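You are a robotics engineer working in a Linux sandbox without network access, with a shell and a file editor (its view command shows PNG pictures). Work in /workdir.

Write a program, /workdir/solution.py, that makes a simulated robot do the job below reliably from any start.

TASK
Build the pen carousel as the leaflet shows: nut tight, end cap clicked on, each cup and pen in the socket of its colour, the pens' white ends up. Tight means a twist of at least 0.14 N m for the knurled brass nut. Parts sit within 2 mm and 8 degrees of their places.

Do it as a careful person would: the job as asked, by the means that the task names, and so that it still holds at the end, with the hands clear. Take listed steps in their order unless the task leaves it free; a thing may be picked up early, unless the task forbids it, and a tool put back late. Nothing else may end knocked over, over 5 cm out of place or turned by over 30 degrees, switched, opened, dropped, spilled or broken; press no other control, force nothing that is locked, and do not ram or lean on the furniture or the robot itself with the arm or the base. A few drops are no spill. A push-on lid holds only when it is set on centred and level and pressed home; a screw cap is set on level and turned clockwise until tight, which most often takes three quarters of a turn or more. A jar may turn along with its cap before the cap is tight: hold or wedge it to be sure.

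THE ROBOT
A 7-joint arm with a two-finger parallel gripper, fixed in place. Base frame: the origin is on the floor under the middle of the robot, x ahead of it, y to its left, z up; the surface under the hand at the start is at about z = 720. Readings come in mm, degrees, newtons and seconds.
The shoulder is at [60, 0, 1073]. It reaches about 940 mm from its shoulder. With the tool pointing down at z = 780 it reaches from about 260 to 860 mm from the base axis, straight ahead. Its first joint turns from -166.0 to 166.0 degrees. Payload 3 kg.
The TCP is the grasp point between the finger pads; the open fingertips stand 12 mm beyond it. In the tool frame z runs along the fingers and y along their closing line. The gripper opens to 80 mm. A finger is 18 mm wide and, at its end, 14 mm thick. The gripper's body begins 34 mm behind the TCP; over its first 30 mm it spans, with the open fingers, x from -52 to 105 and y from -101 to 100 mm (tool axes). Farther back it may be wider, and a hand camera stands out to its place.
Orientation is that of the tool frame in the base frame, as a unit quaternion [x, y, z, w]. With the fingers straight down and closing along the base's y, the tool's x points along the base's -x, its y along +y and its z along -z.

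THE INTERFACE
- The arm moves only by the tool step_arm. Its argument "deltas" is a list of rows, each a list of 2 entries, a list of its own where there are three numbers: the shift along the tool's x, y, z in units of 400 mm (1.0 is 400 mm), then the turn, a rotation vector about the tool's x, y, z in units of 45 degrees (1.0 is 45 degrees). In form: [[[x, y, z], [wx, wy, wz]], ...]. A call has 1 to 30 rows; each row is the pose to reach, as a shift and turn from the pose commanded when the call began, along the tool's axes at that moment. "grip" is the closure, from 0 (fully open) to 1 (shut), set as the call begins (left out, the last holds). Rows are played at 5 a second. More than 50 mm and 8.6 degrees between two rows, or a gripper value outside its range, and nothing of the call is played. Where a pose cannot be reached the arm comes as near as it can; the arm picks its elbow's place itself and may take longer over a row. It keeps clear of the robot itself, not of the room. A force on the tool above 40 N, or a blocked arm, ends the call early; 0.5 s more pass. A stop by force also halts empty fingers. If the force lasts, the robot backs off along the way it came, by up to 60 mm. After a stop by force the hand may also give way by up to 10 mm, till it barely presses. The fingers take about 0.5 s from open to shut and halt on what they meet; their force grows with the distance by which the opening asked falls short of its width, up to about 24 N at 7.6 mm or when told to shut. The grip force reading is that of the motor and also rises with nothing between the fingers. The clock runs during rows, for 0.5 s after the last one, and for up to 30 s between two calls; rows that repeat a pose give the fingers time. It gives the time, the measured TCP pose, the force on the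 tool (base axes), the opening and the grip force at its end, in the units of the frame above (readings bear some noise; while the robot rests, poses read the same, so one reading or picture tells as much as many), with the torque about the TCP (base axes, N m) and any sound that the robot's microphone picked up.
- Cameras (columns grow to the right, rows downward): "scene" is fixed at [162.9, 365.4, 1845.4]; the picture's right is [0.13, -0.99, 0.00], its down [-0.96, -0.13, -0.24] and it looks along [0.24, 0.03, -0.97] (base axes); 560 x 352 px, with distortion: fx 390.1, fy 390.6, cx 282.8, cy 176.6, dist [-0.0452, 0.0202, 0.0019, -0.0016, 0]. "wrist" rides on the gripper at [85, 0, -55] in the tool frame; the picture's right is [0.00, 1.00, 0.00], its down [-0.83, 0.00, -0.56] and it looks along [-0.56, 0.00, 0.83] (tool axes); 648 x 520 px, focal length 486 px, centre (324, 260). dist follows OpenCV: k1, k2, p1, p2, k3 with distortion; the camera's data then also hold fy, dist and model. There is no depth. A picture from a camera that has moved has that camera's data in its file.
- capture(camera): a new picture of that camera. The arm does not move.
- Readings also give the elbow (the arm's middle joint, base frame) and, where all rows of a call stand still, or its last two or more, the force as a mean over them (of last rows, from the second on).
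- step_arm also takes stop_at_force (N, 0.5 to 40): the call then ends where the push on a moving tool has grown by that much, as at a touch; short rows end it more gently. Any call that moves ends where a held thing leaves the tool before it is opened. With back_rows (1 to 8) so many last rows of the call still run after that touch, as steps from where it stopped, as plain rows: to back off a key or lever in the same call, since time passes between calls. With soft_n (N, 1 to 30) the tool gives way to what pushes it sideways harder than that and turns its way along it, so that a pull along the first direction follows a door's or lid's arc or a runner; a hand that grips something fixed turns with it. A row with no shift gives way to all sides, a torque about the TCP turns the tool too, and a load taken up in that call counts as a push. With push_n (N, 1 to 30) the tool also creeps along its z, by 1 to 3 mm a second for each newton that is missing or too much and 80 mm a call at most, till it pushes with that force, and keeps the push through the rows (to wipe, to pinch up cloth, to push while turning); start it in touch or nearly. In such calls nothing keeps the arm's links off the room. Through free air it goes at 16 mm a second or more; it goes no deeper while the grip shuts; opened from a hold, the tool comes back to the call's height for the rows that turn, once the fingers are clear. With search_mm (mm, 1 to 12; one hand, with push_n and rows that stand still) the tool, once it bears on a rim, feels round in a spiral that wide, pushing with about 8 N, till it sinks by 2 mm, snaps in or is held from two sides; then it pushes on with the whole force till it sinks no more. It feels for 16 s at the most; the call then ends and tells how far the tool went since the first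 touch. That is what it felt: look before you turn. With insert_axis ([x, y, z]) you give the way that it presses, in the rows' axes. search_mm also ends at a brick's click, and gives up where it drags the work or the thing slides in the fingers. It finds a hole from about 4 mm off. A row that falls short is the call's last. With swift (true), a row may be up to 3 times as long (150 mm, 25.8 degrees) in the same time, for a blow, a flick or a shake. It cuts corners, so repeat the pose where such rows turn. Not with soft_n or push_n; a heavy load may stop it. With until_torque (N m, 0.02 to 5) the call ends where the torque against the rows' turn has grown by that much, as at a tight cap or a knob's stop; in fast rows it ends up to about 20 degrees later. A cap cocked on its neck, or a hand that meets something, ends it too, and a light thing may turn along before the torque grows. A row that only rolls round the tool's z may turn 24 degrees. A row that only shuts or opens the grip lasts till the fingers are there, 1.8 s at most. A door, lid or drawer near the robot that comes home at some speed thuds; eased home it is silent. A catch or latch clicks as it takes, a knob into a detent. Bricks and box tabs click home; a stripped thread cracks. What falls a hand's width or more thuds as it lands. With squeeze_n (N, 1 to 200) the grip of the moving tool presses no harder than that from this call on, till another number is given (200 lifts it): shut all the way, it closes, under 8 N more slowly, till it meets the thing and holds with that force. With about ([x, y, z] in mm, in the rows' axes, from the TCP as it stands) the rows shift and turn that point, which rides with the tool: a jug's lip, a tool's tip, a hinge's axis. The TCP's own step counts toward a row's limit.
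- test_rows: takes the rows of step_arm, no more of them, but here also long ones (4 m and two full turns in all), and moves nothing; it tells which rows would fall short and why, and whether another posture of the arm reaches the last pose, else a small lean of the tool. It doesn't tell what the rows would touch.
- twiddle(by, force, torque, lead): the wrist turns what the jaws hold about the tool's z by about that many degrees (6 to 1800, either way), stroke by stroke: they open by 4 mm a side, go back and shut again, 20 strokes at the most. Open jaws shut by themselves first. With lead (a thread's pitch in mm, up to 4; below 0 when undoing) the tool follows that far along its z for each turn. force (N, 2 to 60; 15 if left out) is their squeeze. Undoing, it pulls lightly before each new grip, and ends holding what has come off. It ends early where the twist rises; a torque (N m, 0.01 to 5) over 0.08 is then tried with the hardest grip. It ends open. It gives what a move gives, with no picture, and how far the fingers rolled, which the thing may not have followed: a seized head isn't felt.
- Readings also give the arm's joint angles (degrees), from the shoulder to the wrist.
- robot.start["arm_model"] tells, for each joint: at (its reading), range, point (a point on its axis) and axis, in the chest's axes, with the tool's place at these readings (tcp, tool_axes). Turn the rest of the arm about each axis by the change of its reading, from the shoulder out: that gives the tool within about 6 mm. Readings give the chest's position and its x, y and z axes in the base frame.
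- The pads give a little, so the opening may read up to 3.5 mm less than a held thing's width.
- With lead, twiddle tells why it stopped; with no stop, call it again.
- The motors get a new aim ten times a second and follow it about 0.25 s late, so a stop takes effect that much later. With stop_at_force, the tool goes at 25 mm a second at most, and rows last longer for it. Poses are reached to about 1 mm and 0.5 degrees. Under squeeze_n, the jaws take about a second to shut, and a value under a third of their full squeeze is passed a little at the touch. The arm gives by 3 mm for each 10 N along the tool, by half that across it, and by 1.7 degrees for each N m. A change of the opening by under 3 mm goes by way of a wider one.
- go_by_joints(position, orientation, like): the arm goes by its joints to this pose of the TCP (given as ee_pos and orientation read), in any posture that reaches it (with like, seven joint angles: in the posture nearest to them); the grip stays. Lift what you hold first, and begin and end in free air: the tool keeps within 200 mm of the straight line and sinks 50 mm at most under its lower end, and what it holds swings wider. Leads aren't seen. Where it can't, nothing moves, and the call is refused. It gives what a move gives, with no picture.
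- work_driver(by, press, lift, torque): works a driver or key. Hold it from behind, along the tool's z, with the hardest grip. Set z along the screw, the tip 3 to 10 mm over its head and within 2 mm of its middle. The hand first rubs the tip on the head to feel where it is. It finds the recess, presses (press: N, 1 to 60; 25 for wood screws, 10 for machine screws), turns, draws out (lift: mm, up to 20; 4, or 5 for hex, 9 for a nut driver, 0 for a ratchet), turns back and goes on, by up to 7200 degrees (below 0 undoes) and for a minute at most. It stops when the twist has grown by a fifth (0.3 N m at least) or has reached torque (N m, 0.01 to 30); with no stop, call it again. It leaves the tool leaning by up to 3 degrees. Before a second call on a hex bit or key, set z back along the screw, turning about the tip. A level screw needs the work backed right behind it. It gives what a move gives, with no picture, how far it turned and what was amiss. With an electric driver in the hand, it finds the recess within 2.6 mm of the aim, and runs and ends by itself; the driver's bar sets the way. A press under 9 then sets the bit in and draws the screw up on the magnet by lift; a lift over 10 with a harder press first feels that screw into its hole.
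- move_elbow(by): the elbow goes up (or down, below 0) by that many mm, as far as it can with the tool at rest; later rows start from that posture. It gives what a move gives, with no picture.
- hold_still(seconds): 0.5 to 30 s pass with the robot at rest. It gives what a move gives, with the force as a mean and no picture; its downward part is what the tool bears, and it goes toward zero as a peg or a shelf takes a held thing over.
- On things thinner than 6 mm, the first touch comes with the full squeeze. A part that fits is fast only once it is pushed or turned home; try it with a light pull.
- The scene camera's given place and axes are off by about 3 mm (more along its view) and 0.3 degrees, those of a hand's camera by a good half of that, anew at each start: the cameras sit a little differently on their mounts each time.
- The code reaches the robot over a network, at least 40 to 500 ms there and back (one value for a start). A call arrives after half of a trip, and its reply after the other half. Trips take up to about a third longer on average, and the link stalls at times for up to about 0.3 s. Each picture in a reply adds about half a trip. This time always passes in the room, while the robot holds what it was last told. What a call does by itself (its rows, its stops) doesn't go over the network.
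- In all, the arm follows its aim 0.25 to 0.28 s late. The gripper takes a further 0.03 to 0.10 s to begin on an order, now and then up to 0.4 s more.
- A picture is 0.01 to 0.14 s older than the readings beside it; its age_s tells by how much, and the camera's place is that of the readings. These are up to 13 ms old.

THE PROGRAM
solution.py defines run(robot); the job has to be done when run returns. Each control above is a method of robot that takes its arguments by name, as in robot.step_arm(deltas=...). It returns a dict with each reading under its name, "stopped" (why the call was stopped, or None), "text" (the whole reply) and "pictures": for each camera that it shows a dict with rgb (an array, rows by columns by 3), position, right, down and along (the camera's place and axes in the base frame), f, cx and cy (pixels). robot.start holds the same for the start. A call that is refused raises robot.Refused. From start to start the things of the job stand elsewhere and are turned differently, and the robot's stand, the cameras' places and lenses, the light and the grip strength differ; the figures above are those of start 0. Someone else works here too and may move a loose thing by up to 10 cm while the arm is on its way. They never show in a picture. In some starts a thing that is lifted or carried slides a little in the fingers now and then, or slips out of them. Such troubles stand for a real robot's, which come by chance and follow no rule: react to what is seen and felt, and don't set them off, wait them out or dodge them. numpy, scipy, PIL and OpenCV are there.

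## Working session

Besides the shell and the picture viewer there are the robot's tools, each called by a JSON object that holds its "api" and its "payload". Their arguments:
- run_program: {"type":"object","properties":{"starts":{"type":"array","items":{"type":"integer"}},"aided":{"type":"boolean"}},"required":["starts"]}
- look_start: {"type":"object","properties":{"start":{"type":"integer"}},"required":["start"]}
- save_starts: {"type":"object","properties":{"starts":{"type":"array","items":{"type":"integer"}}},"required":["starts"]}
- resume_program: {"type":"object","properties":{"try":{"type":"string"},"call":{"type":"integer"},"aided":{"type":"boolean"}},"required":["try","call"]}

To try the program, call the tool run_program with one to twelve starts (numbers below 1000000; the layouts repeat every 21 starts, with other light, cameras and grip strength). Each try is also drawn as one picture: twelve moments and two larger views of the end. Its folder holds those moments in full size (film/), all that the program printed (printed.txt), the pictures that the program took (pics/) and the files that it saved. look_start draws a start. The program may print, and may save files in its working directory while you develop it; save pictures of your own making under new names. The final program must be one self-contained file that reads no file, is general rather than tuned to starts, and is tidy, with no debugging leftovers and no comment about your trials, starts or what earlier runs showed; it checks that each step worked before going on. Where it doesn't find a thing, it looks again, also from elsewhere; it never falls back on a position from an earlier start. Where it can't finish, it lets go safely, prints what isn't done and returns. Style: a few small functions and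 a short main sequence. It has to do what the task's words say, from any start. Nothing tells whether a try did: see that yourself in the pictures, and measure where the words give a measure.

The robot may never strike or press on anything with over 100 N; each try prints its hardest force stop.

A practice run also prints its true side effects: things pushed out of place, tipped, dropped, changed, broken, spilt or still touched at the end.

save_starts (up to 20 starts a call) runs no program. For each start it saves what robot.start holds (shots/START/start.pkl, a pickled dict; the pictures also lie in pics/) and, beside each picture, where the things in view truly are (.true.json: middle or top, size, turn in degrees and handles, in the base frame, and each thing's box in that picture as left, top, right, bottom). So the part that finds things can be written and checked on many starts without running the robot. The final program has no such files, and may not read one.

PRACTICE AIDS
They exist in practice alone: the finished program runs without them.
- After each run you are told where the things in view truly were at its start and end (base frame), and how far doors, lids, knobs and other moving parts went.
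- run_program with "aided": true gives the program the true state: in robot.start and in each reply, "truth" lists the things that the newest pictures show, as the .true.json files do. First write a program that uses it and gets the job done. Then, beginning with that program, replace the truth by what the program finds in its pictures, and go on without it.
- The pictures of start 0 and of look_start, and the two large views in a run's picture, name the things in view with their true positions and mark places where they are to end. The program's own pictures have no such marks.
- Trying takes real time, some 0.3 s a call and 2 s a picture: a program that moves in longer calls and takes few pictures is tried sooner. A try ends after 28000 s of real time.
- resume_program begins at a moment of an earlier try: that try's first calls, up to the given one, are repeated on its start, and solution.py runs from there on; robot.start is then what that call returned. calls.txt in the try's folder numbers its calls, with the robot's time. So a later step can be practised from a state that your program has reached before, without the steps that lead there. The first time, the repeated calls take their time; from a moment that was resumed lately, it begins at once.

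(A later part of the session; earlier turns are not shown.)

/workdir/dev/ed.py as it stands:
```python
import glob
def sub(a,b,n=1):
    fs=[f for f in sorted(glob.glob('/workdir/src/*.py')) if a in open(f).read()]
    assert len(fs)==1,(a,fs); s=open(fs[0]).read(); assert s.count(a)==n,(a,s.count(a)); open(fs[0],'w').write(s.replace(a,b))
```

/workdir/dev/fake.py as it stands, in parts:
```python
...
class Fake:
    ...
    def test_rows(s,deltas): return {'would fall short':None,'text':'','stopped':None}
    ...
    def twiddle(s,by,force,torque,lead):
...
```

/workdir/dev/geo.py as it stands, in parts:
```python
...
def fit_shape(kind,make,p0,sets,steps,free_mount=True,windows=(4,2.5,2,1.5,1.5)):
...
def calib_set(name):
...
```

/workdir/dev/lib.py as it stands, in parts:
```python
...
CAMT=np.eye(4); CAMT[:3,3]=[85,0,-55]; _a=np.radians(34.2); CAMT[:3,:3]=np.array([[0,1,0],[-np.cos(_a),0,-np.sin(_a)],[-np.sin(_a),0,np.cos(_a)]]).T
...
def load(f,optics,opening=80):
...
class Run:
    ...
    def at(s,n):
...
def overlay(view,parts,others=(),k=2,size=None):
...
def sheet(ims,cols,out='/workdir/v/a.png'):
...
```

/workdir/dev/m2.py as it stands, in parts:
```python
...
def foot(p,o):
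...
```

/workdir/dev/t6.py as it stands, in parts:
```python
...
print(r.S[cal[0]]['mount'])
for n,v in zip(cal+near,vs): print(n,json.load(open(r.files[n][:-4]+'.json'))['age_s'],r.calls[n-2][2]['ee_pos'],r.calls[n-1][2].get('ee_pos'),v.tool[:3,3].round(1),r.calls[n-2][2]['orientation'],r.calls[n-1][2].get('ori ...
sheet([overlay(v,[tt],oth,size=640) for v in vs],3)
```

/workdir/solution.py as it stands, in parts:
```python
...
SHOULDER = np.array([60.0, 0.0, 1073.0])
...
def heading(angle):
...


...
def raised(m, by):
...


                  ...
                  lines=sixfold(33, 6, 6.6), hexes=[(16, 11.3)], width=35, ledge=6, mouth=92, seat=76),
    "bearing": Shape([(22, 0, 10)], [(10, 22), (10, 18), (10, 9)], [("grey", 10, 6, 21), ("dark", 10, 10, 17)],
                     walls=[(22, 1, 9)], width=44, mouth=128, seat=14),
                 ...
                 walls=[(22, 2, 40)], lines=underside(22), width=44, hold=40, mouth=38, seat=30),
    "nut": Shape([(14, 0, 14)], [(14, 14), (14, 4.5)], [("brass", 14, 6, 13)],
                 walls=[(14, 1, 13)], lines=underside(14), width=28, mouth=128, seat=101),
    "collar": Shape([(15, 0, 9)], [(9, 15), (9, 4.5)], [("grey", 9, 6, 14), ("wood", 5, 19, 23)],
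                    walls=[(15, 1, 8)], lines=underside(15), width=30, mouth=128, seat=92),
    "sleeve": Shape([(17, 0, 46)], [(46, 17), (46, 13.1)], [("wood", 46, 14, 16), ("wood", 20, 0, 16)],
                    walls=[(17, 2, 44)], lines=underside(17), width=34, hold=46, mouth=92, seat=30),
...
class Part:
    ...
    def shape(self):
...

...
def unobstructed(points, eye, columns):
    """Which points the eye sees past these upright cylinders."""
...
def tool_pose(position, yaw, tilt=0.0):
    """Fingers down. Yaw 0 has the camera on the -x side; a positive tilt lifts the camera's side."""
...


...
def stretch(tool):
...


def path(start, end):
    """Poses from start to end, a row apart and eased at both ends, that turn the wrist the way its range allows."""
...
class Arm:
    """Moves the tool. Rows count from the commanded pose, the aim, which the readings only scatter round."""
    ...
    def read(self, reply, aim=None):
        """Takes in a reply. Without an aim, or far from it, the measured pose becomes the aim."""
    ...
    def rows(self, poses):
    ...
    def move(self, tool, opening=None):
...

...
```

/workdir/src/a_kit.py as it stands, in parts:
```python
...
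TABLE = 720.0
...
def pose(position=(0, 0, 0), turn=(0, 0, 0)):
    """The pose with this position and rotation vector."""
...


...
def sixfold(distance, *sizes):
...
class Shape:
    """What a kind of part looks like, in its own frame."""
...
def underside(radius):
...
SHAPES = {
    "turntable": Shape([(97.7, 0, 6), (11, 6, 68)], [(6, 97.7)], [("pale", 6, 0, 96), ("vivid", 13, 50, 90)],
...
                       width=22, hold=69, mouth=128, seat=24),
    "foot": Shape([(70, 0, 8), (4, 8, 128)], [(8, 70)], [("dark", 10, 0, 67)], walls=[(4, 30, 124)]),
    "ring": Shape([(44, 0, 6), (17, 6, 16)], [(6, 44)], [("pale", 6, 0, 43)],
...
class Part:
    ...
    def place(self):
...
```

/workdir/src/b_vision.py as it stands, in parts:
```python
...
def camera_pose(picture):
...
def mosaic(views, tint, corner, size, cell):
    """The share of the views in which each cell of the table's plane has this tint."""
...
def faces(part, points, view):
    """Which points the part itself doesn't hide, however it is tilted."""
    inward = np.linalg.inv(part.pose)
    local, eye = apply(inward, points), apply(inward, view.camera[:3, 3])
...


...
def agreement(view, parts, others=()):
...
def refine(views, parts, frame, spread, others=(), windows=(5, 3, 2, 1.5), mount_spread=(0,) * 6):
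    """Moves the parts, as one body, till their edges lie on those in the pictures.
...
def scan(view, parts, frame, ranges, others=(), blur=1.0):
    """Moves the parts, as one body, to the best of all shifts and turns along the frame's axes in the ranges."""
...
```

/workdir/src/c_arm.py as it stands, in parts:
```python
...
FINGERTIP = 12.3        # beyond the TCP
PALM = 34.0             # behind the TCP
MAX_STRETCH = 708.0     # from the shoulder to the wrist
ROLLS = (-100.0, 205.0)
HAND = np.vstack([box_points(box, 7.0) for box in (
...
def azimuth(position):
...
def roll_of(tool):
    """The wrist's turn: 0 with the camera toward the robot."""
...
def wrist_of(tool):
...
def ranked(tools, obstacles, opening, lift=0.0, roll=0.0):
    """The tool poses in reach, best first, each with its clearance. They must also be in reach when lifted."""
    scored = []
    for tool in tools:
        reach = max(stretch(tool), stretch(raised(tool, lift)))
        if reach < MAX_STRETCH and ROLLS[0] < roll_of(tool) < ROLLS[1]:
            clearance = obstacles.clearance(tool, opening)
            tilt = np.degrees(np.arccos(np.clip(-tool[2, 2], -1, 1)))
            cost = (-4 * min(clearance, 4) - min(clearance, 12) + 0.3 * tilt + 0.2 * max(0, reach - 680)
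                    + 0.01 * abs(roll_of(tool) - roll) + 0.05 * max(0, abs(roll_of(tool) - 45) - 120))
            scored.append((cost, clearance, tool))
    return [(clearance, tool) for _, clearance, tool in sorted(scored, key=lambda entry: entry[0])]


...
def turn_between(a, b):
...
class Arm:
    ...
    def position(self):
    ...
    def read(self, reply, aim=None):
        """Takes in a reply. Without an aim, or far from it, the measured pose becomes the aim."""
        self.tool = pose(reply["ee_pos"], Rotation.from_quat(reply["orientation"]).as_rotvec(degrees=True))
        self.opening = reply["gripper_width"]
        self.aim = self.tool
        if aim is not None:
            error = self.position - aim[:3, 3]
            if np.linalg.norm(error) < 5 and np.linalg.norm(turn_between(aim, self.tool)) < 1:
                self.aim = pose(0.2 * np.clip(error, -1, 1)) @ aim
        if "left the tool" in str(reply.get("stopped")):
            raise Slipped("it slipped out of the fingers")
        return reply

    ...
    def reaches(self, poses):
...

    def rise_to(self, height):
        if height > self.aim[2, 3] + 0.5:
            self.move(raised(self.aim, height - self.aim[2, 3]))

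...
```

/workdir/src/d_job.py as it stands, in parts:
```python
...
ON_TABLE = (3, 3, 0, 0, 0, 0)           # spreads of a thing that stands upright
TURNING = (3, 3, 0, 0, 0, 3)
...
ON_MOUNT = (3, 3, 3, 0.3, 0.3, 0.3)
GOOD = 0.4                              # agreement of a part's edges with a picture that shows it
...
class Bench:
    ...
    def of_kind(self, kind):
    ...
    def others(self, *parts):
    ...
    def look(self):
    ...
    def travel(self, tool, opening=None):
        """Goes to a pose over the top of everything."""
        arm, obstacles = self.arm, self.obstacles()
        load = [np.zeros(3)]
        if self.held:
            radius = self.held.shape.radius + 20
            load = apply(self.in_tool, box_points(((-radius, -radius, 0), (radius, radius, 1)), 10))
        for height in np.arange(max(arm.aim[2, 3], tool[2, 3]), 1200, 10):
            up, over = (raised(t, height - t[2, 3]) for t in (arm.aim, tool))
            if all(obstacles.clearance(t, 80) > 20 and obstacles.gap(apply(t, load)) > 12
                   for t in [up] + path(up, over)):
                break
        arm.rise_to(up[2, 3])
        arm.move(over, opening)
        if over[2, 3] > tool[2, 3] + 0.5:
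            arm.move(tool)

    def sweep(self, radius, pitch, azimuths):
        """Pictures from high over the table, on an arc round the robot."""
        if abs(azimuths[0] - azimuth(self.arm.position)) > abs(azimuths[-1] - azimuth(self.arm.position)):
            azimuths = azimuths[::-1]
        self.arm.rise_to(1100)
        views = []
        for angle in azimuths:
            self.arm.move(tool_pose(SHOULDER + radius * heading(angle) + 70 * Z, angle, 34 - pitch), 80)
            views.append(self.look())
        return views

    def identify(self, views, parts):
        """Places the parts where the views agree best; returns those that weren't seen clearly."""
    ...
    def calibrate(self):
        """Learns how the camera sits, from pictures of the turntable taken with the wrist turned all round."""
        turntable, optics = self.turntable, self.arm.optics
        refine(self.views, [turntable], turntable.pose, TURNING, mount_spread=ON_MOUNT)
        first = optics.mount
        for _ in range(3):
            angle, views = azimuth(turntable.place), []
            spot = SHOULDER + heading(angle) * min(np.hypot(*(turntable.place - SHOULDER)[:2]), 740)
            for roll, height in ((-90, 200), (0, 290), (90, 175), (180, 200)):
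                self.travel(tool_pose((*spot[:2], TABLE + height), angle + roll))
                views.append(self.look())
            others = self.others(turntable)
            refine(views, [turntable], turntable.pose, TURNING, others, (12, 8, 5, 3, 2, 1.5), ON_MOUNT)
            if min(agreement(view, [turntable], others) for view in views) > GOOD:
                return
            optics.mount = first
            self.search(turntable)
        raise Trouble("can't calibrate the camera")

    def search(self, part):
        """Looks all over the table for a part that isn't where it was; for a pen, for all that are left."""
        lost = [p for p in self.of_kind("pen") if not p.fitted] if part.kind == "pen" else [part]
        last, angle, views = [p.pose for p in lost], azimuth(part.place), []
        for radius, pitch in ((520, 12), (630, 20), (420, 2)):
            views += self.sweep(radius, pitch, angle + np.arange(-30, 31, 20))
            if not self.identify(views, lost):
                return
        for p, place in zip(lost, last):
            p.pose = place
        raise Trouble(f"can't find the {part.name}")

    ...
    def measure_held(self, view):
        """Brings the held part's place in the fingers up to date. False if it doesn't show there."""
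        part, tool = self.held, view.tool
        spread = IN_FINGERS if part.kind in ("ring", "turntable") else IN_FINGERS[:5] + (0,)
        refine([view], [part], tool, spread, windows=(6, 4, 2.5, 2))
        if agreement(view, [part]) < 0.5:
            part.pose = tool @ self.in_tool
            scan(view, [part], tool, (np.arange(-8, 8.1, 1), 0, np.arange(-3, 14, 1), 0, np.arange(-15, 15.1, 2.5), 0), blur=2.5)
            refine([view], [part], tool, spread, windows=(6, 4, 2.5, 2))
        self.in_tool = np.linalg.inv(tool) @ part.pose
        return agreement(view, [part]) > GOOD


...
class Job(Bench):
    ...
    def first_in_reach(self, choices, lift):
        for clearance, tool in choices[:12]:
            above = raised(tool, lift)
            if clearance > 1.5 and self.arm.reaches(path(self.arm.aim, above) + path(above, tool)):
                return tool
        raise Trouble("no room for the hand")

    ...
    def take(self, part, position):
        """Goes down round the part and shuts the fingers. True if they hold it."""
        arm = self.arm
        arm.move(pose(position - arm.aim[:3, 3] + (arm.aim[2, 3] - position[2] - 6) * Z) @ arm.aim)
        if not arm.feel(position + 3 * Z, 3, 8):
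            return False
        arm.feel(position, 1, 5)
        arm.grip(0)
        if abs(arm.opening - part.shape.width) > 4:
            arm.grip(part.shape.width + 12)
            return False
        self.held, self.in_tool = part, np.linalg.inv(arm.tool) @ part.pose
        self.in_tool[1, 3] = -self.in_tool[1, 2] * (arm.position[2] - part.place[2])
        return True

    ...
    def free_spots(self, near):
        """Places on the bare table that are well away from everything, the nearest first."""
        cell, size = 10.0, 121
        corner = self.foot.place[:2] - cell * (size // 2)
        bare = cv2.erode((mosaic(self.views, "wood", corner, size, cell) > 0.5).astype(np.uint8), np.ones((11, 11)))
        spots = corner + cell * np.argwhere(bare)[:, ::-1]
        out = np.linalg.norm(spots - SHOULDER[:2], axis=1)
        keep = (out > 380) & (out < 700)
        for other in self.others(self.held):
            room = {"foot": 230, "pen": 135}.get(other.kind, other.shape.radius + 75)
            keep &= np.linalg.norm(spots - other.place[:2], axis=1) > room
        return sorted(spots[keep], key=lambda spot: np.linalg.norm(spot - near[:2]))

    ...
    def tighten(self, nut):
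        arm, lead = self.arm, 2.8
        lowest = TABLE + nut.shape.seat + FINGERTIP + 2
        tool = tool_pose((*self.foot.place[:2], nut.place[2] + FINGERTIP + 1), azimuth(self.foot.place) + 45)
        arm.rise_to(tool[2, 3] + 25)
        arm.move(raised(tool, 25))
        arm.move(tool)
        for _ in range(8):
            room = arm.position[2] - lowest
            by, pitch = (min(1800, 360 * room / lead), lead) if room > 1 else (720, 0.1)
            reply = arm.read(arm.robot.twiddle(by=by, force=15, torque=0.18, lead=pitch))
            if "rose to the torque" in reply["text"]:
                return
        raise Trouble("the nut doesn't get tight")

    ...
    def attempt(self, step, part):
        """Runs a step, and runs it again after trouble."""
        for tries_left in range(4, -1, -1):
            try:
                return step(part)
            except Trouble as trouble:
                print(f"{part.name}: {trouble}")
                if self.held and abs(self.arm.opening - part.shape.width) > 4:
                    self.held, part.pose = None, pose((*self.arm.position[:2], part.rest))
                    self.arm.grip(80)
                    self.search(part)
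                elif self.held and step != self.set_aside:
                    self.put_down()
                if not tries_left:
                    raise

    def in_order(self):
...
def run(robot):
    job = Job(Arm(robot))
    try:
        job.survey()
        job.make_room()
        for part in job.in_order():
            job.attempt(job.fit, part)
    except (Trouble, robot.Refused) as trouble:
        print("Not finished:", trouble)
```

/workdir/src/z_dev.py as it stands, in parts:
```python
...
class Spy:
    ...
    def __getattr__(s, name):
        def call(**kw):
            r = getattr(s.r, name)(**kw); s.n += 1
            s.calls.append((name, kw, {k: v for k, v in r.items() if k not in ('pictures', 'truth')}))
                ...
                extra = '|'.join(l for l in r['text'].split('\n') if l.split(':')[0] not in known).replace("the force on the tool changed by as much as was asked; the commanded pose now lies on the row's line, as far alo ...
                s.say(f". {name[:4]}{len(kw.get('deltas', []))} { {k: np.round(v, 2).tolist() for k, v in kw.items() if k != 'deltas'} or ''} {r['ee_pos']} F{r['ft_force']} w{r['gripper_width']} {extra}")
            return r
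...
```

View /workdir/v/a.png

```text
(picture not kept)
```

```bash
cd /workdir/dev; export OMP_NUM_THREADS=1; python3 - <<'E'
from ed import sub
sub('''Shape([(98.3, 0, 5), (11, 5, 68)], [(5, 98.3)], [("pale", 5, 0, 96), ("vivid", 13, 50, 90)],''','''Shape([(97.7, 0, 6), (11, 6, 68)], [(6, 97.7)], [("pale", 6, 0, 96), ("vivid", 13, 50, 90)],''')
sub('''lines=[(0, 0, 68, 4.4)], bosses=sixfold(70, 25.6, 5, 13) + sixfold(33, 9, 5, 13),''','''lines=[(0, 0, 68, 4.35)], bosses=sixfold(70, 25.35, 6, 13.8) + sixfold(33, 9.5, 6, 11.8),''')
E
cat > geo2.py <<'E'
from geo import *
import pickle
data={}
for name in ('014_start0','014_start3','014_start4','014_start9'):
    r,job,vs=calib_set(name); tt=job.turntable; refine(vs,[tt],tt.pose,TURNING,job.others(tt),(8,5,3,2,1.5),ON_MOUNT); data[name]=vs[0].optics.mount; print(name,data[name].round(2),tt.place.round(2))
pickle.dump(data,open('mounts.pkl','wb'))
E
python3 geo2.py; cat > geo3.py <<'E'
from geo import *
M=pickle.load(open('mounts.pkl','rb')); R={n:Run(n) for n in M}
def sets_for(kind):
    out=[]
    for name,r in R.items():
        N=sorted(r.files); h=[n for n in N if r.S[n]['held']==kind]
        if not h: continue
        ms=N[N.index(h[0])-2:N.index(h[0])]; job,_=r.at(ms[1]); op=job.arm.optics; op.mount=M[name].copy(); p=job.of_kind(kind)[0]
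        vs=[load(r.files[m],op,r.S[m]['opening']) for m in ms]; scan(vs[1],[p],p.pose,(np.arange(-3,3.1,.5),np.arange(-3,3.1,.5),0,0,0,0)); out.append((vs,p,job.others(p)))
    return out
rep=dataclasses.replace; S=dict(SHAPES); ims=[]
for kind,make,p0 in (
 ('nut',lambda R,h,r,Rb: rep(S['nut'],body=[(R,0,h)],rims=[(h,R),(h,r)],walls=[(Rb,1,13)],lines=underside(Rb)),[14,14,4.5,14]),
 ('collar',lambda R,h,r,Rb: rep(S['collar'],body=[(R,0,h)],rims=[(h,R),(h,r)],walls=[(Rb,1,8)],lines=underside(Rb)),[15,9,4.5,15]),
 ('sleeve',lambda R,h,r,Rb: rep(S['sleeve'],body=[(R,0,h)],rims=[(h,R),(h,r)],walls=[(Rb,2,44)],lines=underside(Rb)),[17,46,13.1,17]),
 ('bearing',lambda R,h,a,b,ha,hb: rep(S['bearing'],body=[(R,0,h)],rims=[(h,R),(ha,a),(hb,b)],walls=[(R,1,9)]),[22,10,18,9,10,10]),
 ('cap',lambda R,h,r: rep(S['cap'],body=[(R,0,14),(4,14,19)],rims=[(h,r)],walls=[(R,1,13)],lines=underside(R)),[9,15.3,8.1]),
 ('ring',lambda R,h,r,H,a: rep(S['ring'],body=[(R,0,h),(17,h,H)],rims=[(h,R)],lines=sixfold(33,h,r),hexes=[(H,a)]),[44,6,6.6,16,11.3])):
    sets=sets_for(kind); fit_shape(kind,make,p0,sets,0,False,(5,3,2,2,1.5)); print('   ',[(s[1].place[:2].round(1).tolist(),[round(agreement(v,[s[1]],s[2]),2) for v in s[0]]) for s in sets])
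    ims.append(overlay(sets[0][0][1],[sets[0][1]],sets[0][2],size=520))
sheet(ims,3)
E
time python3 geo3.py
```

```text
014_start0 [ 0.38  2.35  0.11 -0.18  0.12 -0.15] [273.04 718.05 720.  ]
014_start3 [-1.57  2.17 -0.05 -0.07  0.1  -0.1 ] [285.82 654.69 720.  ]
014_start4 [-1.03  1.53  0.37  0.13  0.11  0.13] [588.03 314.48 720.  ]
014_start9 [-0.05  0.27  0.75  0.08  0.28  0.09] [560.84 490.69 720.  ]
nut [13.68 14.23  5.15 13.56] rms 0.56
    [([525.7, 426.5], [0.94, 0.62]), ([519.3, 86.5], [0.9, 0.8])]
collar [15.03  8.46  4.42 14.98] rms 0.62
    [([753.9, 334.2], [0.9, 0.83]), ([493.0, 190.5], [0.91, 0.84])]
sleeve [16.95 45.61 13.11 16.95] rms 0.57
    [([508.2, 337.0], [0.81, 0.73]), ([678.9, 222.0], [0.81, 0.72]), ([391.9, 452.7], [0.84, 0.79])]
bearing [21.96 10.14 17.87  9.02 10.53 10.55] rms 0.47
    [([257.5, 467.1], [0.91, 0.96]), ([424.2, 236.9], [0.95, 0.96]), ([400.4, 331.0], [0.97, 0.95]), ([370.5, 382.1], [0.92, 0.95])]
cap [ 8.91 15.53  8.03] rms 0.47
    [([455.6, 447.8], [0.85, 0.79]), ([593.5, 230.7], [0.83, 0.73])]
ring [43.96  6.38  6.64 16.39 11.35] rms 0.41
    [([378.5, 369.2], [0.98, 0.95]), ([378.5, 318.1], [0.97, 0.96]), ([356.4, 166.7], [0.98, 0.93])]
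real	0m31.189s
user	0m30.805s
sys	0m0.304s
```

View /workdir/v/a.png

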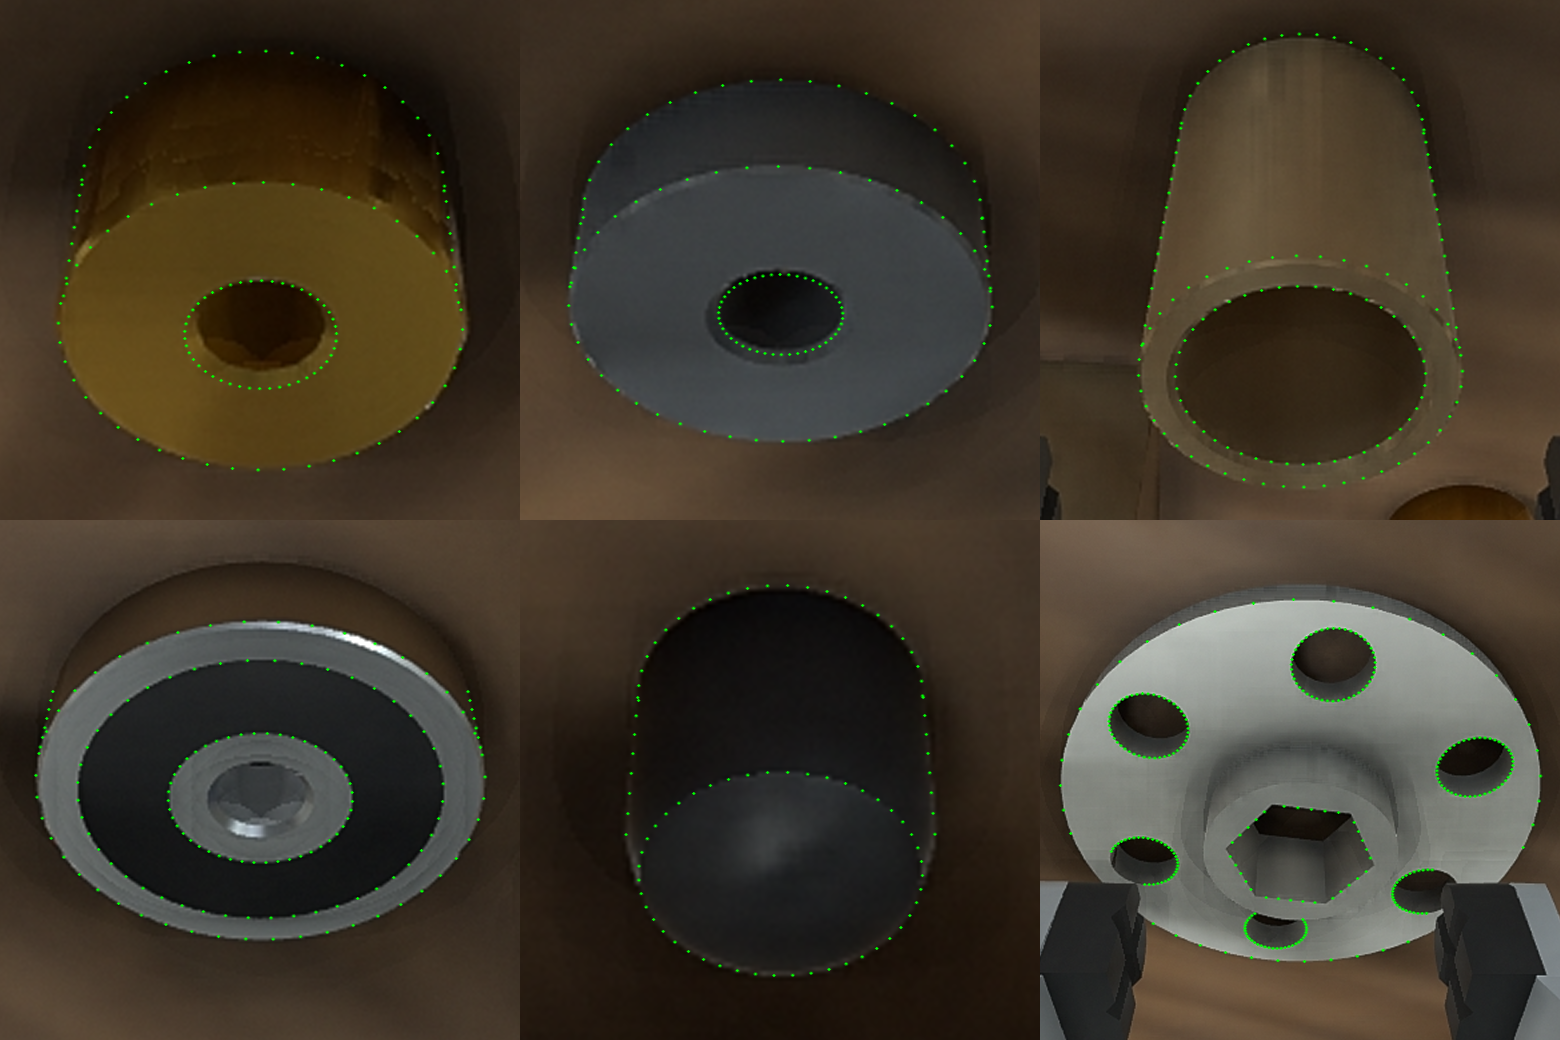

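```bash
cd /workdir/dev; export OMP_NUM_THREADS=1; python3 - <<'E'
from ed import sub
sub('''Shape([(14, 0, 14)], [(14, 14), (14, 4.5)], [("brass", 14, 6, 13)],
                 walls=[(14, 1, 13)], lines=underside(14), width=28,''','''Shape([(13.7, 0, 14)], [(14, 13.7), (13.3, 4.35)], [("brass", 14, 6, 13)],
                 walls=[(13.7, 1, 13)], lines=underside(13.6), width=27.5,''')
sub('''Shape([(15, 0, 9)], [(9, 15), (9, 4.5)], [("grey", 9, 6, 14), ("wood", 5, 19, 23)],
                    walls=[(15, 1, 8)]''','''Shape([(15, 0, 8)], [(8.1, 15), (7.5, 4.35)], [("grey", 8, 6, 14), ("wood", 5, 19, 23)],
                    walls=[(15, 1, 7)]''')
sub('''[(46, 17), (46, 13.1)]''','''[(45.5, 17), (45.5, 13.1)]''')
sub('''[(10, 22), (10, 18), (10, 9)]''','''[(10, 22), (10.3, 17.9), (10.3, 9)]''')
sub('''    return unobstructed(local, eye, [(0, 0, *cylinder) for cylinder in part.shape.body] + part.shape.bosses)''',
'''    solids = [(0, 0, radius, bottom, top - 0.6) for radius, bottom, top in part.shape.body] + part.shape.bosses
    return unobstructed(local, eye, solids)''')
E
cat > r3.py <<'E'

def dev_run(robot):
    arm = Arm(robot)
    print([ (np.round(j['range']).tolist()) for j in robot.start['arm_model']['joints']] if isinstance(robot.start['arm_model'], dict) and 'joints' in robot.start['arm_model'] else robot.start['arm_model'])
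    out = open('reach.txt', 'w')
    for az in (5, 70):
        arm.move(tool_pose((*(SHOULDER + 450 * heading(az))[:2], 920), az))
        r = arm.read(robot.move_elbow(by=150), arm.aim); print(r['joint angles'], r['elbow'], r['text'][-150:])
        for rad in (225, 245, 275, 305):
            for roll, tilt in ((0, 0), (0, 10), (0, 20), (0, 30), (90, 0), (180, 0), (180, -15), (180, -30), (45, 20)):
                t = tool_pose((*(SHOULDER + rad * heading(az))[:2], 734), az + roll, tilt); up = raised(t, 150)
                res = []
                for poses in (path(arm.aim, up), path(arm.aim, t)):
                    picked = poses[::-1][::len(poses) // 30 + 1][::-1]
                    res.append(str(robot.test_rows(deltas=arm.rows(picked)).get('would fall short')).split('(row')[-1][:75])
                out.write(f"{az} {rad} {roll} {tilt} s={stretch(up):.0f}/{stretch(t):.0f} {res}\n")
E
cd ..; cat src/[a-y]_*.py src/z_dev.py dev/r3.py > solution.py
```

```text
(no output)
```

{"api": "run_program", "payload": {"starts": [9]}}

```text
start 9: the program ran to its end; ended at 42 s after 148 calls; force stops 0; side effects: none; picture: runs/015_start9/film.png
truly, at the start (base frame, mm): carousel foot middle [516.0, 258.0, 784.0], turned -109.0 degrees; sealed bearing middle [371.0, 383.0, 725.0], turned 31.0 degrees; carousel turntable middle [561.0, 491.0, 754.0], turned -88.0 degrees; wooden sleeve middle [392.0, 453.0, 743.0], turned -6.0 degrees; pen ring middle [357.0, 167.0, 728.0], turned -168.0 degrees; nylon collar middle [304.0, 20.0, 724.0], turned 19.0 degrees; red clip cup middle [382.0, -33.0, 741.0], turned -52.0 degrees; red felt pen middle [543.0, -46.0, 795.0], turned -92.0 degrees; orange clip cup middle [321.0, 499.0, 741.0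], turned -155.0 degrees; orange felt pen middle [495.0, 3.0, 795.0], turned -92.0 degrees; yellow clip cup middle [342.0, 656.0, 741.0], turned -127.0 degrees; yellow felt pen middle [493.0, -45.0, 795.0], turned -92.0 degrees; green clip cup middle [665.0, -115.0, 741.0], turned 174.0 degrees; green felt pen middle [593.0, -48.0, 795.0], turned -92.0 degrees; blue clip cup middle [585.0, 669.0, 741.0], turned -106.0 degrees; blue felt pen middle [545.0, 2.0, 795.0], turned -92.0 degrees
truly, at the end (base frame, mm): carousel foot middle [516.0, 258.0, 784.0], turned -109.0 degrees; sealed bearing middle [371.0, 383.0, 725.0], turned 31.0 degrees; carousel turntable middle [561.0, 491.0, 754.0], turned -88.0 degrees; wooden sleeve middle [392.0, 453.0, 743.0], turned -6.0 degrees; pen ring middle [357.0, 167.0, 728.0], turned -168.0 degrees; nylon collar middle [304.0, 20.0, 724.0], turned 19.0 degrees; red clip cup middle [382.0, -33.0, 741.0], turned -52.0 degrees; red felt pen middle [543.0, -46.0, 795.0], turned -92.0 degrees; orange clip cup middle [321.0, 499.0, 741.0], turned -155.0 degrees; orange felt pen middle [495.0, 3.0, 795.0], turned -92.0 degrees; yellow clip cup middle [342.0, 656.0, 741.0], turned -127.0 degrees; yellow felt pen middle [493.0, -45.0, 795.0], turned -92.0 degrees; green clip cup middle [665.0, -115.0, 741.0], turned 174.0 degrees; green felt pen middle [593.0, -48.0, 795.0], turned -92.0 degrees; blue clip cup middle [585.0, 669.0, 741.0], turned -106.0 degrees; blue felt pen middle [545.0, 2.0, 795.0], turned -92.0 degrees
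{'at': [15.07, -32.76, 0.55, 152.94, 0.35, 59.82, 15.36], 'range': [[-164.0, 164.0], [-99.0, 99.0], [-164.0, 164.0], [6.0, 174.0], [-164.0, 164.0], [-33.0, 179.0], [-209.0, 119.0]], 'point': [[60.0, 0.0, 0.0], [60.0, 0.0, 0.0], [-105.1, -44.5, 265.7], [-38.3, -25.7, 310.4], [321.6, 73.8, 188.6], [321.6, 73.8, 188.6], [406.4, 97.1, 81.6]], 'axis': [[0.0, 0.0, 1.0], [-0.2601, 0.9656, 0.0], [-0.5225, -0.1407, 0.8409], [-0.2679, 0.9634, -0.0052], [0.8335, 0.2291, -0.5028], [-0.265, 0.9643, 0.0], [-0.0001, 0.0, -1.0]], 'slides': [False, False, False, False, False, False, False], 'tcp': [406.4, 97.1, -18.4], 'tool_axes': [[-1.0, 0.0, 0.0001], [0.0, 1.0, 0.0], [-0.0001, 0.0, -1.0]]}
[11.5, -1.9, -6.4, 146.3, -0.4, 35.9, 0.4] [131.8, 4.3, 1392.8]  of reach, approached as far as the arm can: row 1
chest position: [-0.0, 0.0, 1072.9]
chest axes: [[1.0, 0.0, 0.0], [0.0, 1.0, 0.0], [0.0, 0.0, 1.0]]
[44.6, -2.1, 25.5, 146.4, 1.2, 35.6, -0.8] [80.9, 66.4, 1390.6]  of reach, approached as far as the arm can: row 1
chest position: [-0.0, 0.0, 1072.9]
chest axes: [[1.0, 0.0, 0.0], [0.0, 1.0, 0.0], [0.0, 0.0, 1.0]]
calls 148 clock 24.8 cpu 2
```

```bash
cd /workdir; sed 's/the arm would meet the robot.s body/BODY/g; s/ at its end (1 is at the shoulder)//g; s/; another[^'"'"'"]*//g; s/ degrees//g' runs/015_start9/reach.txt | cut -c1-150 | head -36; echo; grep "^70" runs/015_start9/reach.txt | grep -c "'None', 'None'"; grep "^5 " runs/015_start9/reach.txt | grep -c "'None', 'None'"
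```

```text
5 225 0 0 s=139/188 [' 6: joint 4; short by 6.0 mm and 0.0 degr', 'None']
5 225 0 10 s=178/210 ['None', 'None']
5 225 0 20 s=218/241 ['None', 'None']
5 225 0 30 s=256/278 ['None', 'None']
5 225 90 0 s=139/188 [' 11: joint 4; short by 17.0 mm and 7.0 de', 'None']
5 225 180 0 s=139/188 [' 21: joint 2, 4; short by 5.0 mm and 3.0 ', 'None']
5 225 180 -15 s=198/225 ['None', 'None']
5 225 180 -30 s=256/278 ['None', 'None']
5 225 45 20 s=199/228 ['None', 'None']
5 245 0 0 s=158/203 [" 6: BODY; short by 22.0 mm and 0.0; ", 'None']
5 245 0 10 s=198/227 ['None', 'None']
5 245 0 20 s=237/259 ['None', 'None']
5 245 0 30 s=276/296 ['None', 'None']
5 245 90 0 s=158/203 [' 12: joint 2, 4; short by 9.0 mm and 4.0 ', 'None']
5 245 180 0 s=158/203 [' 22: joint 4, 7; short by 4.0 mm and 2.0 ', 'None']
5 245 180 -15 s=217/242 ['None', 'None']
5 245 180 -30 s=276/296 ['None', 'None']
5 245 45 20 s=218/245 ['None', 'None']
5 275 0 0 s=188/227 ['None', 'None']
5 275 0 10 s=227/253 ['None', 'None']
5 275 0 20 s=267/287 ['None', 'None']
5 275 0 30 s=306/324 ['None', 'None']
5 275 90 0 s=188/227 ['None', 'None']
5 275 180 0 s=188/227 ['None', 'None']
5 275 180 -15 s=247/269 ['None', 'None']
5 275 180 -30 s=306/324 ['None', 'None']
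5 275 45 20 s=247/272 ['None', 'None']
5 305 0 0 s=218/252 ['None', 'None']
5 305 0 10 s=257/280 ['None', 'None']
5 305 0 20 s=297/315 ['None', 'None']
5 305 0 30 s=336/352 ['None', 'None']
5 305 90 0 s=218/252 ['None', 'None']
5 305 180 0 s=218/252 ['None', 'None']
5 305 180 -15 s=277/297 ['None', 'None']
5 305 180 -30 s=336/352 ['None', 'None']
5 305 45 20 s=277/299 ['None', 'None']

22
30
```

```bash
cd /workdir; sed 's/the arm would meet the robot.s body/BODY/g; s/ at its end (1 is at the shoulder)//g; s/; another[^'"'"'"]*//g; s/ degrees//g' runs/015_start9/reach.txt | cut -c1-150 | tail -36 | grep -v "'None', 'None'"; python3 - <<'E'
import pickle,numpy as np
for s in (0,3,9):
    c,S=pickle.load(open(f'runs/014_start{s}/calls.pkl','rb')); J=np.array([r['joint angles'] for n,k,r in c if 'joint angles' in r]); print(s,J[::12,[1,2]].round().astype(int).tolist())
E
```

```text
70 225 0 0 s=139/188 [" 6: BODY; short by 19.0 mm and 0.0; ", 'None']
70 225 0 10 s=178/210 [" 7: BODY; short by 10.0 mm and 0.0; ", " 9: BODY; short by 4.0 mm and 0.0; n"]
70 225 0 20 s=218/241 ['None', " 9: BODY; short by 6.0 mm and 0.0; n"]
70 225 0 30 s=256/278 ['None', " 9: BODY; short by 7.0 mm and 1.0; n"]
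70 225 90 0 s=139/188 [" 10: BODY; short by 12.0 mm and 5.0;", " 11: BODY; short by 15.0 mm and 5.0;"]
70 225 180 0 s=139/188 [" 20: BODY; short by 11.0 mm and 9.0;", 'None']
70 225 180 -30 s=256/278 ['None', " 25: BODY; short by 4.0 mm and 3.0; "]
70 225 45 20 s=199/228 ['None', " 7: BODY; short by 4.0 mm and 1.0; n"]
70 245 0 0 s=158/203 [" 6: BODY; short by 20.0 mm and 0.0; ", 'None']
70 245 90 0 s=158/203 [" 11: BODY; short by 14.0 mm and 6.0;", " 11: BODY; short by 14.0 mm and 4.0;"]
70 245 180 0 s=158/203 [" 22: BODY; short by 12.0 mm and 10.0", 'None']
70 245 45 20 s=218/245 ['None', " 8: BODY; short by 18.0 mm and 3.0; "]
70 275 90 0 s=188/227 ['None', " 12: BODY; short by 14.0 mm and 5.0;"]
70 275 180 0 s=188/227 [' 24: joint 4, 7; short by 4.0 mm and 2.0 ', 'None']
0 [[-4, 1], [25, 18], [30, 6], [40, 6], [29, 7], [33, -1], [6, 6], [40, 4], [31, -1], [46, -9], [38, 14], [42, 11], [8, 20], [13, 4], [8, 19], [8, -3], [-4, -1], [-5, 0], [7, 3], [13, -4], [8, 3], [8, -23], [13, -10], [8, 14], [8, 1], [-4, -6]]
3 [[-22, 2], [24, 1], [41, 33], [33, 28], [42, 39], [56, 38], [46, 27], [47, 36], [-26, 53], [-37, 98], [-42, 135], [-48, 129], [-49, 130], [-50, 127], [-55, 135], [-36, 116], [-46, 122], [-28, 98], [-37, 129], [-37, 130], [-37, 129], [-37, 130]]
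9 [[-35, 0], [24, -15], [-4, 26], [40, 48], [18, 45], [54, 35], [15, 46], [22, 37], [-17, 47]]
```

```bash
cd /workdir/dev; export OMP_NUM_THREADS=1; python3 - <<'E'
from ed import sub
sub('''MAX_STRETCH = 708.0     # from the shoulder to the wrist
''','''STRETCHES = (195.0, 708.0)      # from the shoulder to the wrist
''')
sub('''        reach = max(stretch(tool), stretch(raised(tool, lift)))
        if reach < MAX_STRETCH and ROLLS[0] < roll_of(tool) < ROLLS[1]:''','''        near, *_, far = sorted(stretch(raised(tool, by)) for by in (0, lift / 2, lift))
        if STRETCHES[0] < near and far < STRETCHES[1] and ROLLS[0] < roll_of(tool) < ROLLS[1]:''')
sub('''0.3 * tilt + 0.2 * max(0, reach - 680)''','''0.3 * tilt + 0.2 * max(0, far - 680, 220 - near)''')
sub('''        for clearance, tool in choices[:12]:
            above = raised(tool, lift)
            if clearance > 1.5 and self.arm.reaches(path(self.arm.aim, above) + path(above, tool)):
                return tool
        raise''','''        refused = []
        for clearance, tool in choices:
            if clearance > 1.5 and all(np.linalg.norm(turn_between(tool, other)) > 14 for other in refused):
                above = raised(tool, lift)
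                if self.arm.reaches(path(self.arm.aim, above) + path(above, tool)):
                    return tool
                refused.append(tool)
        raise''')
sub('''        self.opening = reply["gripper_width"]
''','''        self.opening, self.elbow = reply["gripper_width"], np.array(reply["elbow"])
''')
sub('''    def rise_to(self, height):''','''    def lift_elbow(self):
        """Brings an elbow that has wandered sideways back over the arm."""
        if abs((self.elbow - SHOULDER) @ heading(azimuth(wrist_of(self.tool)) + 90)) > 30:
            self.read(self.robot.move_elbow(by=150), self.aim)

    def rise_to(self, height):''')
sub('''        arm.move(over, opening)
        if over[2, 3] > tool[2, 3] + 0.5:
            arm.move(tool)
''','''        arm.move(over, opening)
        arm.lift_elbow()
        if over[2, 3] > tool[2, 3] + 0.5:
            arm.move(tool)
''')
sub('''            views.append(self.look())
        return views
''','''            self.arm.lift_elbow()
            views.append(self.look())
        return views
''')
sub('''        refine(self.views, [turntable], turntable.pose, TURNING, mount_spread=ON_MOUNT)
        first = optics.mount
        for _ in range(3):
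            angle, views = azimuth(turntable.place), []
            spot = SHOULDER + heading(angle) * min(np.hypot(*(turntable.place - SHOULDER)[:2]), 740)
            for roll, height in ((-90, 200), (0, 290), (90, 175), (180, 200)):
                self.travel(tool_pose((*spot[:2], TABLE + height), angle + roll))
                views.append(self.look())
            others = self.others(turntable)
            refine(views, [turntable], turntable.pose, TURNING, others, (12, 8, 5, 3, 2, 1.5), ON_MOUNT)
            if min(agreement(view, [turntable], others) for view in views) > GOOD:
                return
            optics.mount = first
            self.search(turntable)
''','''        others, far_views = self.others(turntable), self.views
        refine(far_views, [turntable], turntable.pose, TURNING, others, mount_spread=ON_MOUNT)
        first = optics.mount
        for _ in range(3):
            angle, views, obstacles = azimuth(turntable.place), [], self.obstacles()
            spot = SHOULDER + heading(angle) * min(np.hypot(*(turntable.place - SHOULDER)[:2]), 740)
            for roll, height in ((-90, 180), (0, 115), (90, 180), (180, 115)):
                tool = tool_pose((*spot[:2], TABLE + height), angle + roll)
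                while obstacles.clearance(tool, 80) < 20:
                    tool = raised(tool, 10)
                self.travel(tool)
                views.append(self.look())
            refine(views + far_views, [turntable], turntable.pose, TURNING, others, (8, 5, 3, 2, 1.5), ON_MOUNT)
            if min(agreement(view, [turntable], others) for view in views) > 0.7:
                return
            optics.mount = first
            far_views = self.search(turntable)
''')
sub('''            if not self.identify(views, lost):
                return
''','''            if not self.identify(views, lost):
                return views
''')
sub('''            room = {"foot": 230, "pen": 135}.get(other.kind, other.shape.radius + 75)
''','''            room = {"foot": 210, "pen": 115}.get(other.kind, other.shape.radius + 55) + radius
''')
sub('''        cell, size = 10.0, 121
        corner = self.foot.place[:2] - cell * (size // 2)
        bare = cv2.erode((mosaic(self.views, "wood", corner, size, cell) > 0.5).astype(np.uint8), np.ones((11, 11)))''','''        cell, size, radius = 10.0, 121, self.held.shape.radius
        corner = self.foot.place[:2] - cell * (size // 2)
        bare = (mosaic(self.views, "wood", corner, size, cell) > 0.5).astype(np.uint8)
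        bare = cv2.erode(bare, np.ones((2 * int(radius / cell) + 7,) * 2))''')
sub('''        arm, lead = self.arm, 2.8
        lowest = TABLE + nut.shape.seat + FINGERTIP + 2
''','''        arm = self.arm
''')
sub('''        for _ in range(8):
            room = arm.position[2] - lowest
            by, pitch = (min(1800, 360 * room / lead), lead) if room > 1 else (720, 0.1)
            reply = arm.read(arm.robot.twiddle(by=by, force=15, torque=0.18, lead=pitch))
''','''        for _ in range(3):
            reply = arm.read(arm.robot.twiddle(by=1800, force=15, torque=0.18, lead=1.25))
''')
sub('''        self.in_tool = np.linalg.inv(tool) @ part.pose
        return agreement(view, [part]) > GOOD
''','''        if agreement(view, [part]) < 0.5:
            return False
        self.in_tool = np.linalg.inv(tool) @ part.pose
        return True
''')
sub('''        for part in job.in_order():
            job.attempt(job.fit, part)
''','''        for part in job.in_order():
            try:
                job.attempt(job.fit, part)
            except Trouble:
                if part.kind not in ("cap", "cup", "pen"):
                    raise
''')
sub("for tries_left in range(4, -1, -1):","for tries_left in range(1, -1, -1):")
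sub('''F{r['ft_force']} w{r['gripper_width']} {extra}")''','''F{r['ft_force']} w{r['gripper_width']} j{r['joint angles'][2]:.0f} {extra}")''')
E
cat > t7.py <<'E'
from lib import *
M=pickle.load(open('mounts.pkl','rb'))
for name in M:
    r=Run(name); last=None
    for n in sorted(r.files):
        if not r.S[n]['held'] or r.S[n]['held']==last: continue
        last=r.S[n]['held']; N=sorted(r.files); m=N[N.index(n)-1]
        job,v=r.at(m); job.arm.optics.mount=M[name]; p=[q for q in job.parts if q.name==last][0]
        scan(v,[p],p.pose,(np.arange(-3,3.1,.5),np.arange(-3,3.1,.5),0,0,0,0)); refine([v],[p],p.pose,TURNING if p.kind in('ring','turntable') else ON_TABLE,job.others(p)); P=p.pose
        job,v=r.at(n); job.arm.optics.mount=M[name]; k=max(i for i in range(n) if r.calls[i][1].get('grip')==1.0); rep=r.calls[k][2]
        T=pose(rep['ee_pos'],Rotation.from_quat(rep['orientation']).as_rotvec(degrees=True)); it=np.linalg.inv(T)@P; y0=it[1,3]; it[1,3]=-it[1,2]*(T[2,3]-P[2,3]); job.in_tool=it; job.held.pose=v.tool@it
        a0=agreement(v,[job.held]); ok=job.measure_held(v); m=job.in_tool
        print(name,last,ok,'y0 %.1f'%y0,it[:3,3].round(1),'->',m[:3,3].round(1),np.degrees(m[:2,2]).round(1),round(a0,2),round(agreement(v,[job.held]),2))
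E
python3 t7.py
```

```text
014_start0 bearing True y0 0.0 [ 0.3  0.  13.8] -> [ 0.1  0.1 13.5] [0.2 0. ] 0.86 0.94
014_start0 turntable True y0 0.0 [-0.3 -0.  68.8] -> [-0.6  0.1 68.6] [0.2 0. ] 0.88 0.89
014_start0 sleeve True y0 0.4 [-1.  -0.  47.2] -> [-1.1 -0.3 46.2] [0.8 0.6] 0.46 0.68
014_start0 ring True y0 -0.1 [-0.4 -0.  19.9] -> [-0.2  0.1 19.4] [0.1 0.2] 0.74 0.81
014_start0 collar True y0 -0.4 [ 0.1 -0.  15.6] -> [ 0.8  0.1 14. ] [-5.1  0.1] 0.18 0.7
014_start0 nut True y0 0.3 [-1.  -0.  12.4] -> [-1.3  0.2 12.1] [-0.1 -0.2] 0.61 0.82
014_start0 cap True y0 0.2 [-2.  -0.1 14.9] -> [-3.2  0.1 14.6] [-0.5  0.4] 0.1 0.89
014_start3 bearing True y0 0.5 [-1.4 -0.  12.7] -> [-1.6 -1.2 12.6] [0.1 0.1] 0.53 0.93
014_start3 turntable True y0 0.7 [-0.4 -0.2 68.8] -> [-1.2 -1.2 68.5] [-0.1  0.1] 0.57 0.86
014_start3 sleeve True y0 -0.5 [-2.5  0.1 46.7] -> [-3.  -0.7 46. ] [ 0.3 -0.5] 0.24 0.74
014_start3 ring True y0 -0.7 [-0.3 -0.1 19.8] -> [-0.7 -1.2 19.5] [-0.1  0.2] 0.25 0.73
014_start3 collar True y0 -0.3 [-1.7 -0.  13.8] -> [-1.5 -1.2 12.3] [-0.3  0.2] 0.11 0.75
014_start3 nut True y0 0.2 [-1.2  0.  13.8] -> [-1.7 -1.1 13. ] [-0.7 -0.1] 0.24 0.87
014_start3 cap True y0 -1.3 [-1.1 -0.  16.3] -> [-2.7 -1.1 16.1] [-0.3  0.2] 0.06 0.81
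014_start4 bearing True y0 -1.0 [ 2.7  0.  13.6] -> [ 3.4  0.7 13.3] [ 0.1 -0.3] 0.72 0.91
014_start4 turntable True y0 -0.8 [ 2.5 -0.3 68.9] -> [ 2.7  0.6 73. ] [-0.1 -0. ] 0.26 0.87
014_start9 bearing True y0 -0.3 [ 0.8 -0.  13.6] -> [ 0.9 -0.6 13.2] [-0.1 -0.1] 0.7 0.91
014_start9 turntable True y0 0.0 [ 0.5  0.1 68.9] -> [ 0.2 -0.5 68.8] [-0.1 -0.2] 0.8 0.89
014_start9 sleeve True y0 -0.4 [-0.2  0.1 46.4] -> [-0.1 -0.7 45.6] [ 0.3 -0. ] 0.33 0.68
014_start9 ring True y0 0.3 [-0.5  0.1 19.5] -> [-0.3 -0.6 19. ] [-0.1 -0.2] 0.47 0.81
```

```bash
cd /workdir/dev; export OMP_NUM_THREADS=1; cat > t8.py <<'E'
from lib import *
for name in ('014_start0','014_start3','014_start4','014_start9'):
    r=Run(name); D=[]
    for n in sorted(r.files):
        c=json.load(open(r.files[n][:-4]+'.json')); m=np.linalg.inv(np.array(r.S[n]['tool']))@camera_pose(c); D.append(np.r_[m[:3,3],turn_between(CAMT,m)])
    D=np.array(D); print(name,len(D),D.mean(0).round(2),D.std(0).round(2),np.linalg.inv(np.array(r.S[n]['to_tool']))[:3,3].round(2),D[:16].mean(0).round(2))
E
python3 t8.py; grep -h position ../shots/*/pics/000_wrist.json | head -0; python3 - <<'E'
from lib import *
for s in range(0,20,2):
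    d=pickle.load(open(f'/workdir/shots/{s}/start.pkl','rb')); T=pose(d['ee_pos'],Rotation.from_quat(d['orientation']).as_rotvec(degrees=True)); m=np.linalg.inv(T)@camera_pose(d['pictures']['wrist']); print(s,m[:3,3].round(1),turn_between(CAMT,m).round(2),d['pictures']['wrist']['f'])
E
```

```text
014_start0 166 [ 84.42   0.   -54.54  -0.03  -0.04   0.04] [0.28 0.48 0.25 0.06 0.05 0.06] [ 84.5   0.3 -54.6] [ 84.65  -0.14 -54.54  -0.03  -0.03   0.05]
014_start3 105 [ 85.47  -0.31 -54.49  -0.     0.02  -0.04] [0.4  0.33 0.2  0.05 0.04 0.05] [ 84.7  -1.  -54.7] [ 84.98  -0.33 -54.49   0.01   0.01  -0.03]
014_start4 82 [ 85.14   0.62 -54.44  -0.07   0.     0.03] [0.35 0.36 0.23 0.05 0.05 0.06] [ 85.5    0.33 -54.6 ] [ 85.17   0.41 -54.44  -0.05  -0.01   0.04]
014_start9 54 [ 85.44  -0.12 -54.31  -0.04   0.02  -0.05] [0.41 0.51 0.3  0.06 0.06 0.07] [ 85.7  -0.5 -54.7] [ 85.26  -0.44 -54.24  -0.05   0.03  -0.06]
0 [ 84.5   0.3 -54.6] [-0.04 -0.08  0.01] 485.8
2 [ 85.4  -1.  -54.2] [-0.03 -0.03 -0.05] 485.8
4 [ 85.5   0.3 -54.6] [-0.04  0.05 -0.01] 485.8
6 [ 85.9  -0.8 -54.4] [-0.    0.02 -0.1 ] 485.8
8 [ 85.7   0.4 -54.3] [-0.09  0.11 -0.04] 485.8
10 [ 85.9   0.2 -54.5] [-0.05 -0.03  0.03] 485.8
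12 [ 84.8  -1.1 -54.4] [-0.01  0.07 -0.04] 485.8
14 [ 85.1  -0.8 -54.6] [ 0.03 -0.    0.02] 485.8
16 [ 85.   -0.7 -54.6] [-0.06 -0.02 -0.06] 485.8
18 [ 84.4   0.2 -54.3] [ 0.01 -0.   -0.01] 485.8
```

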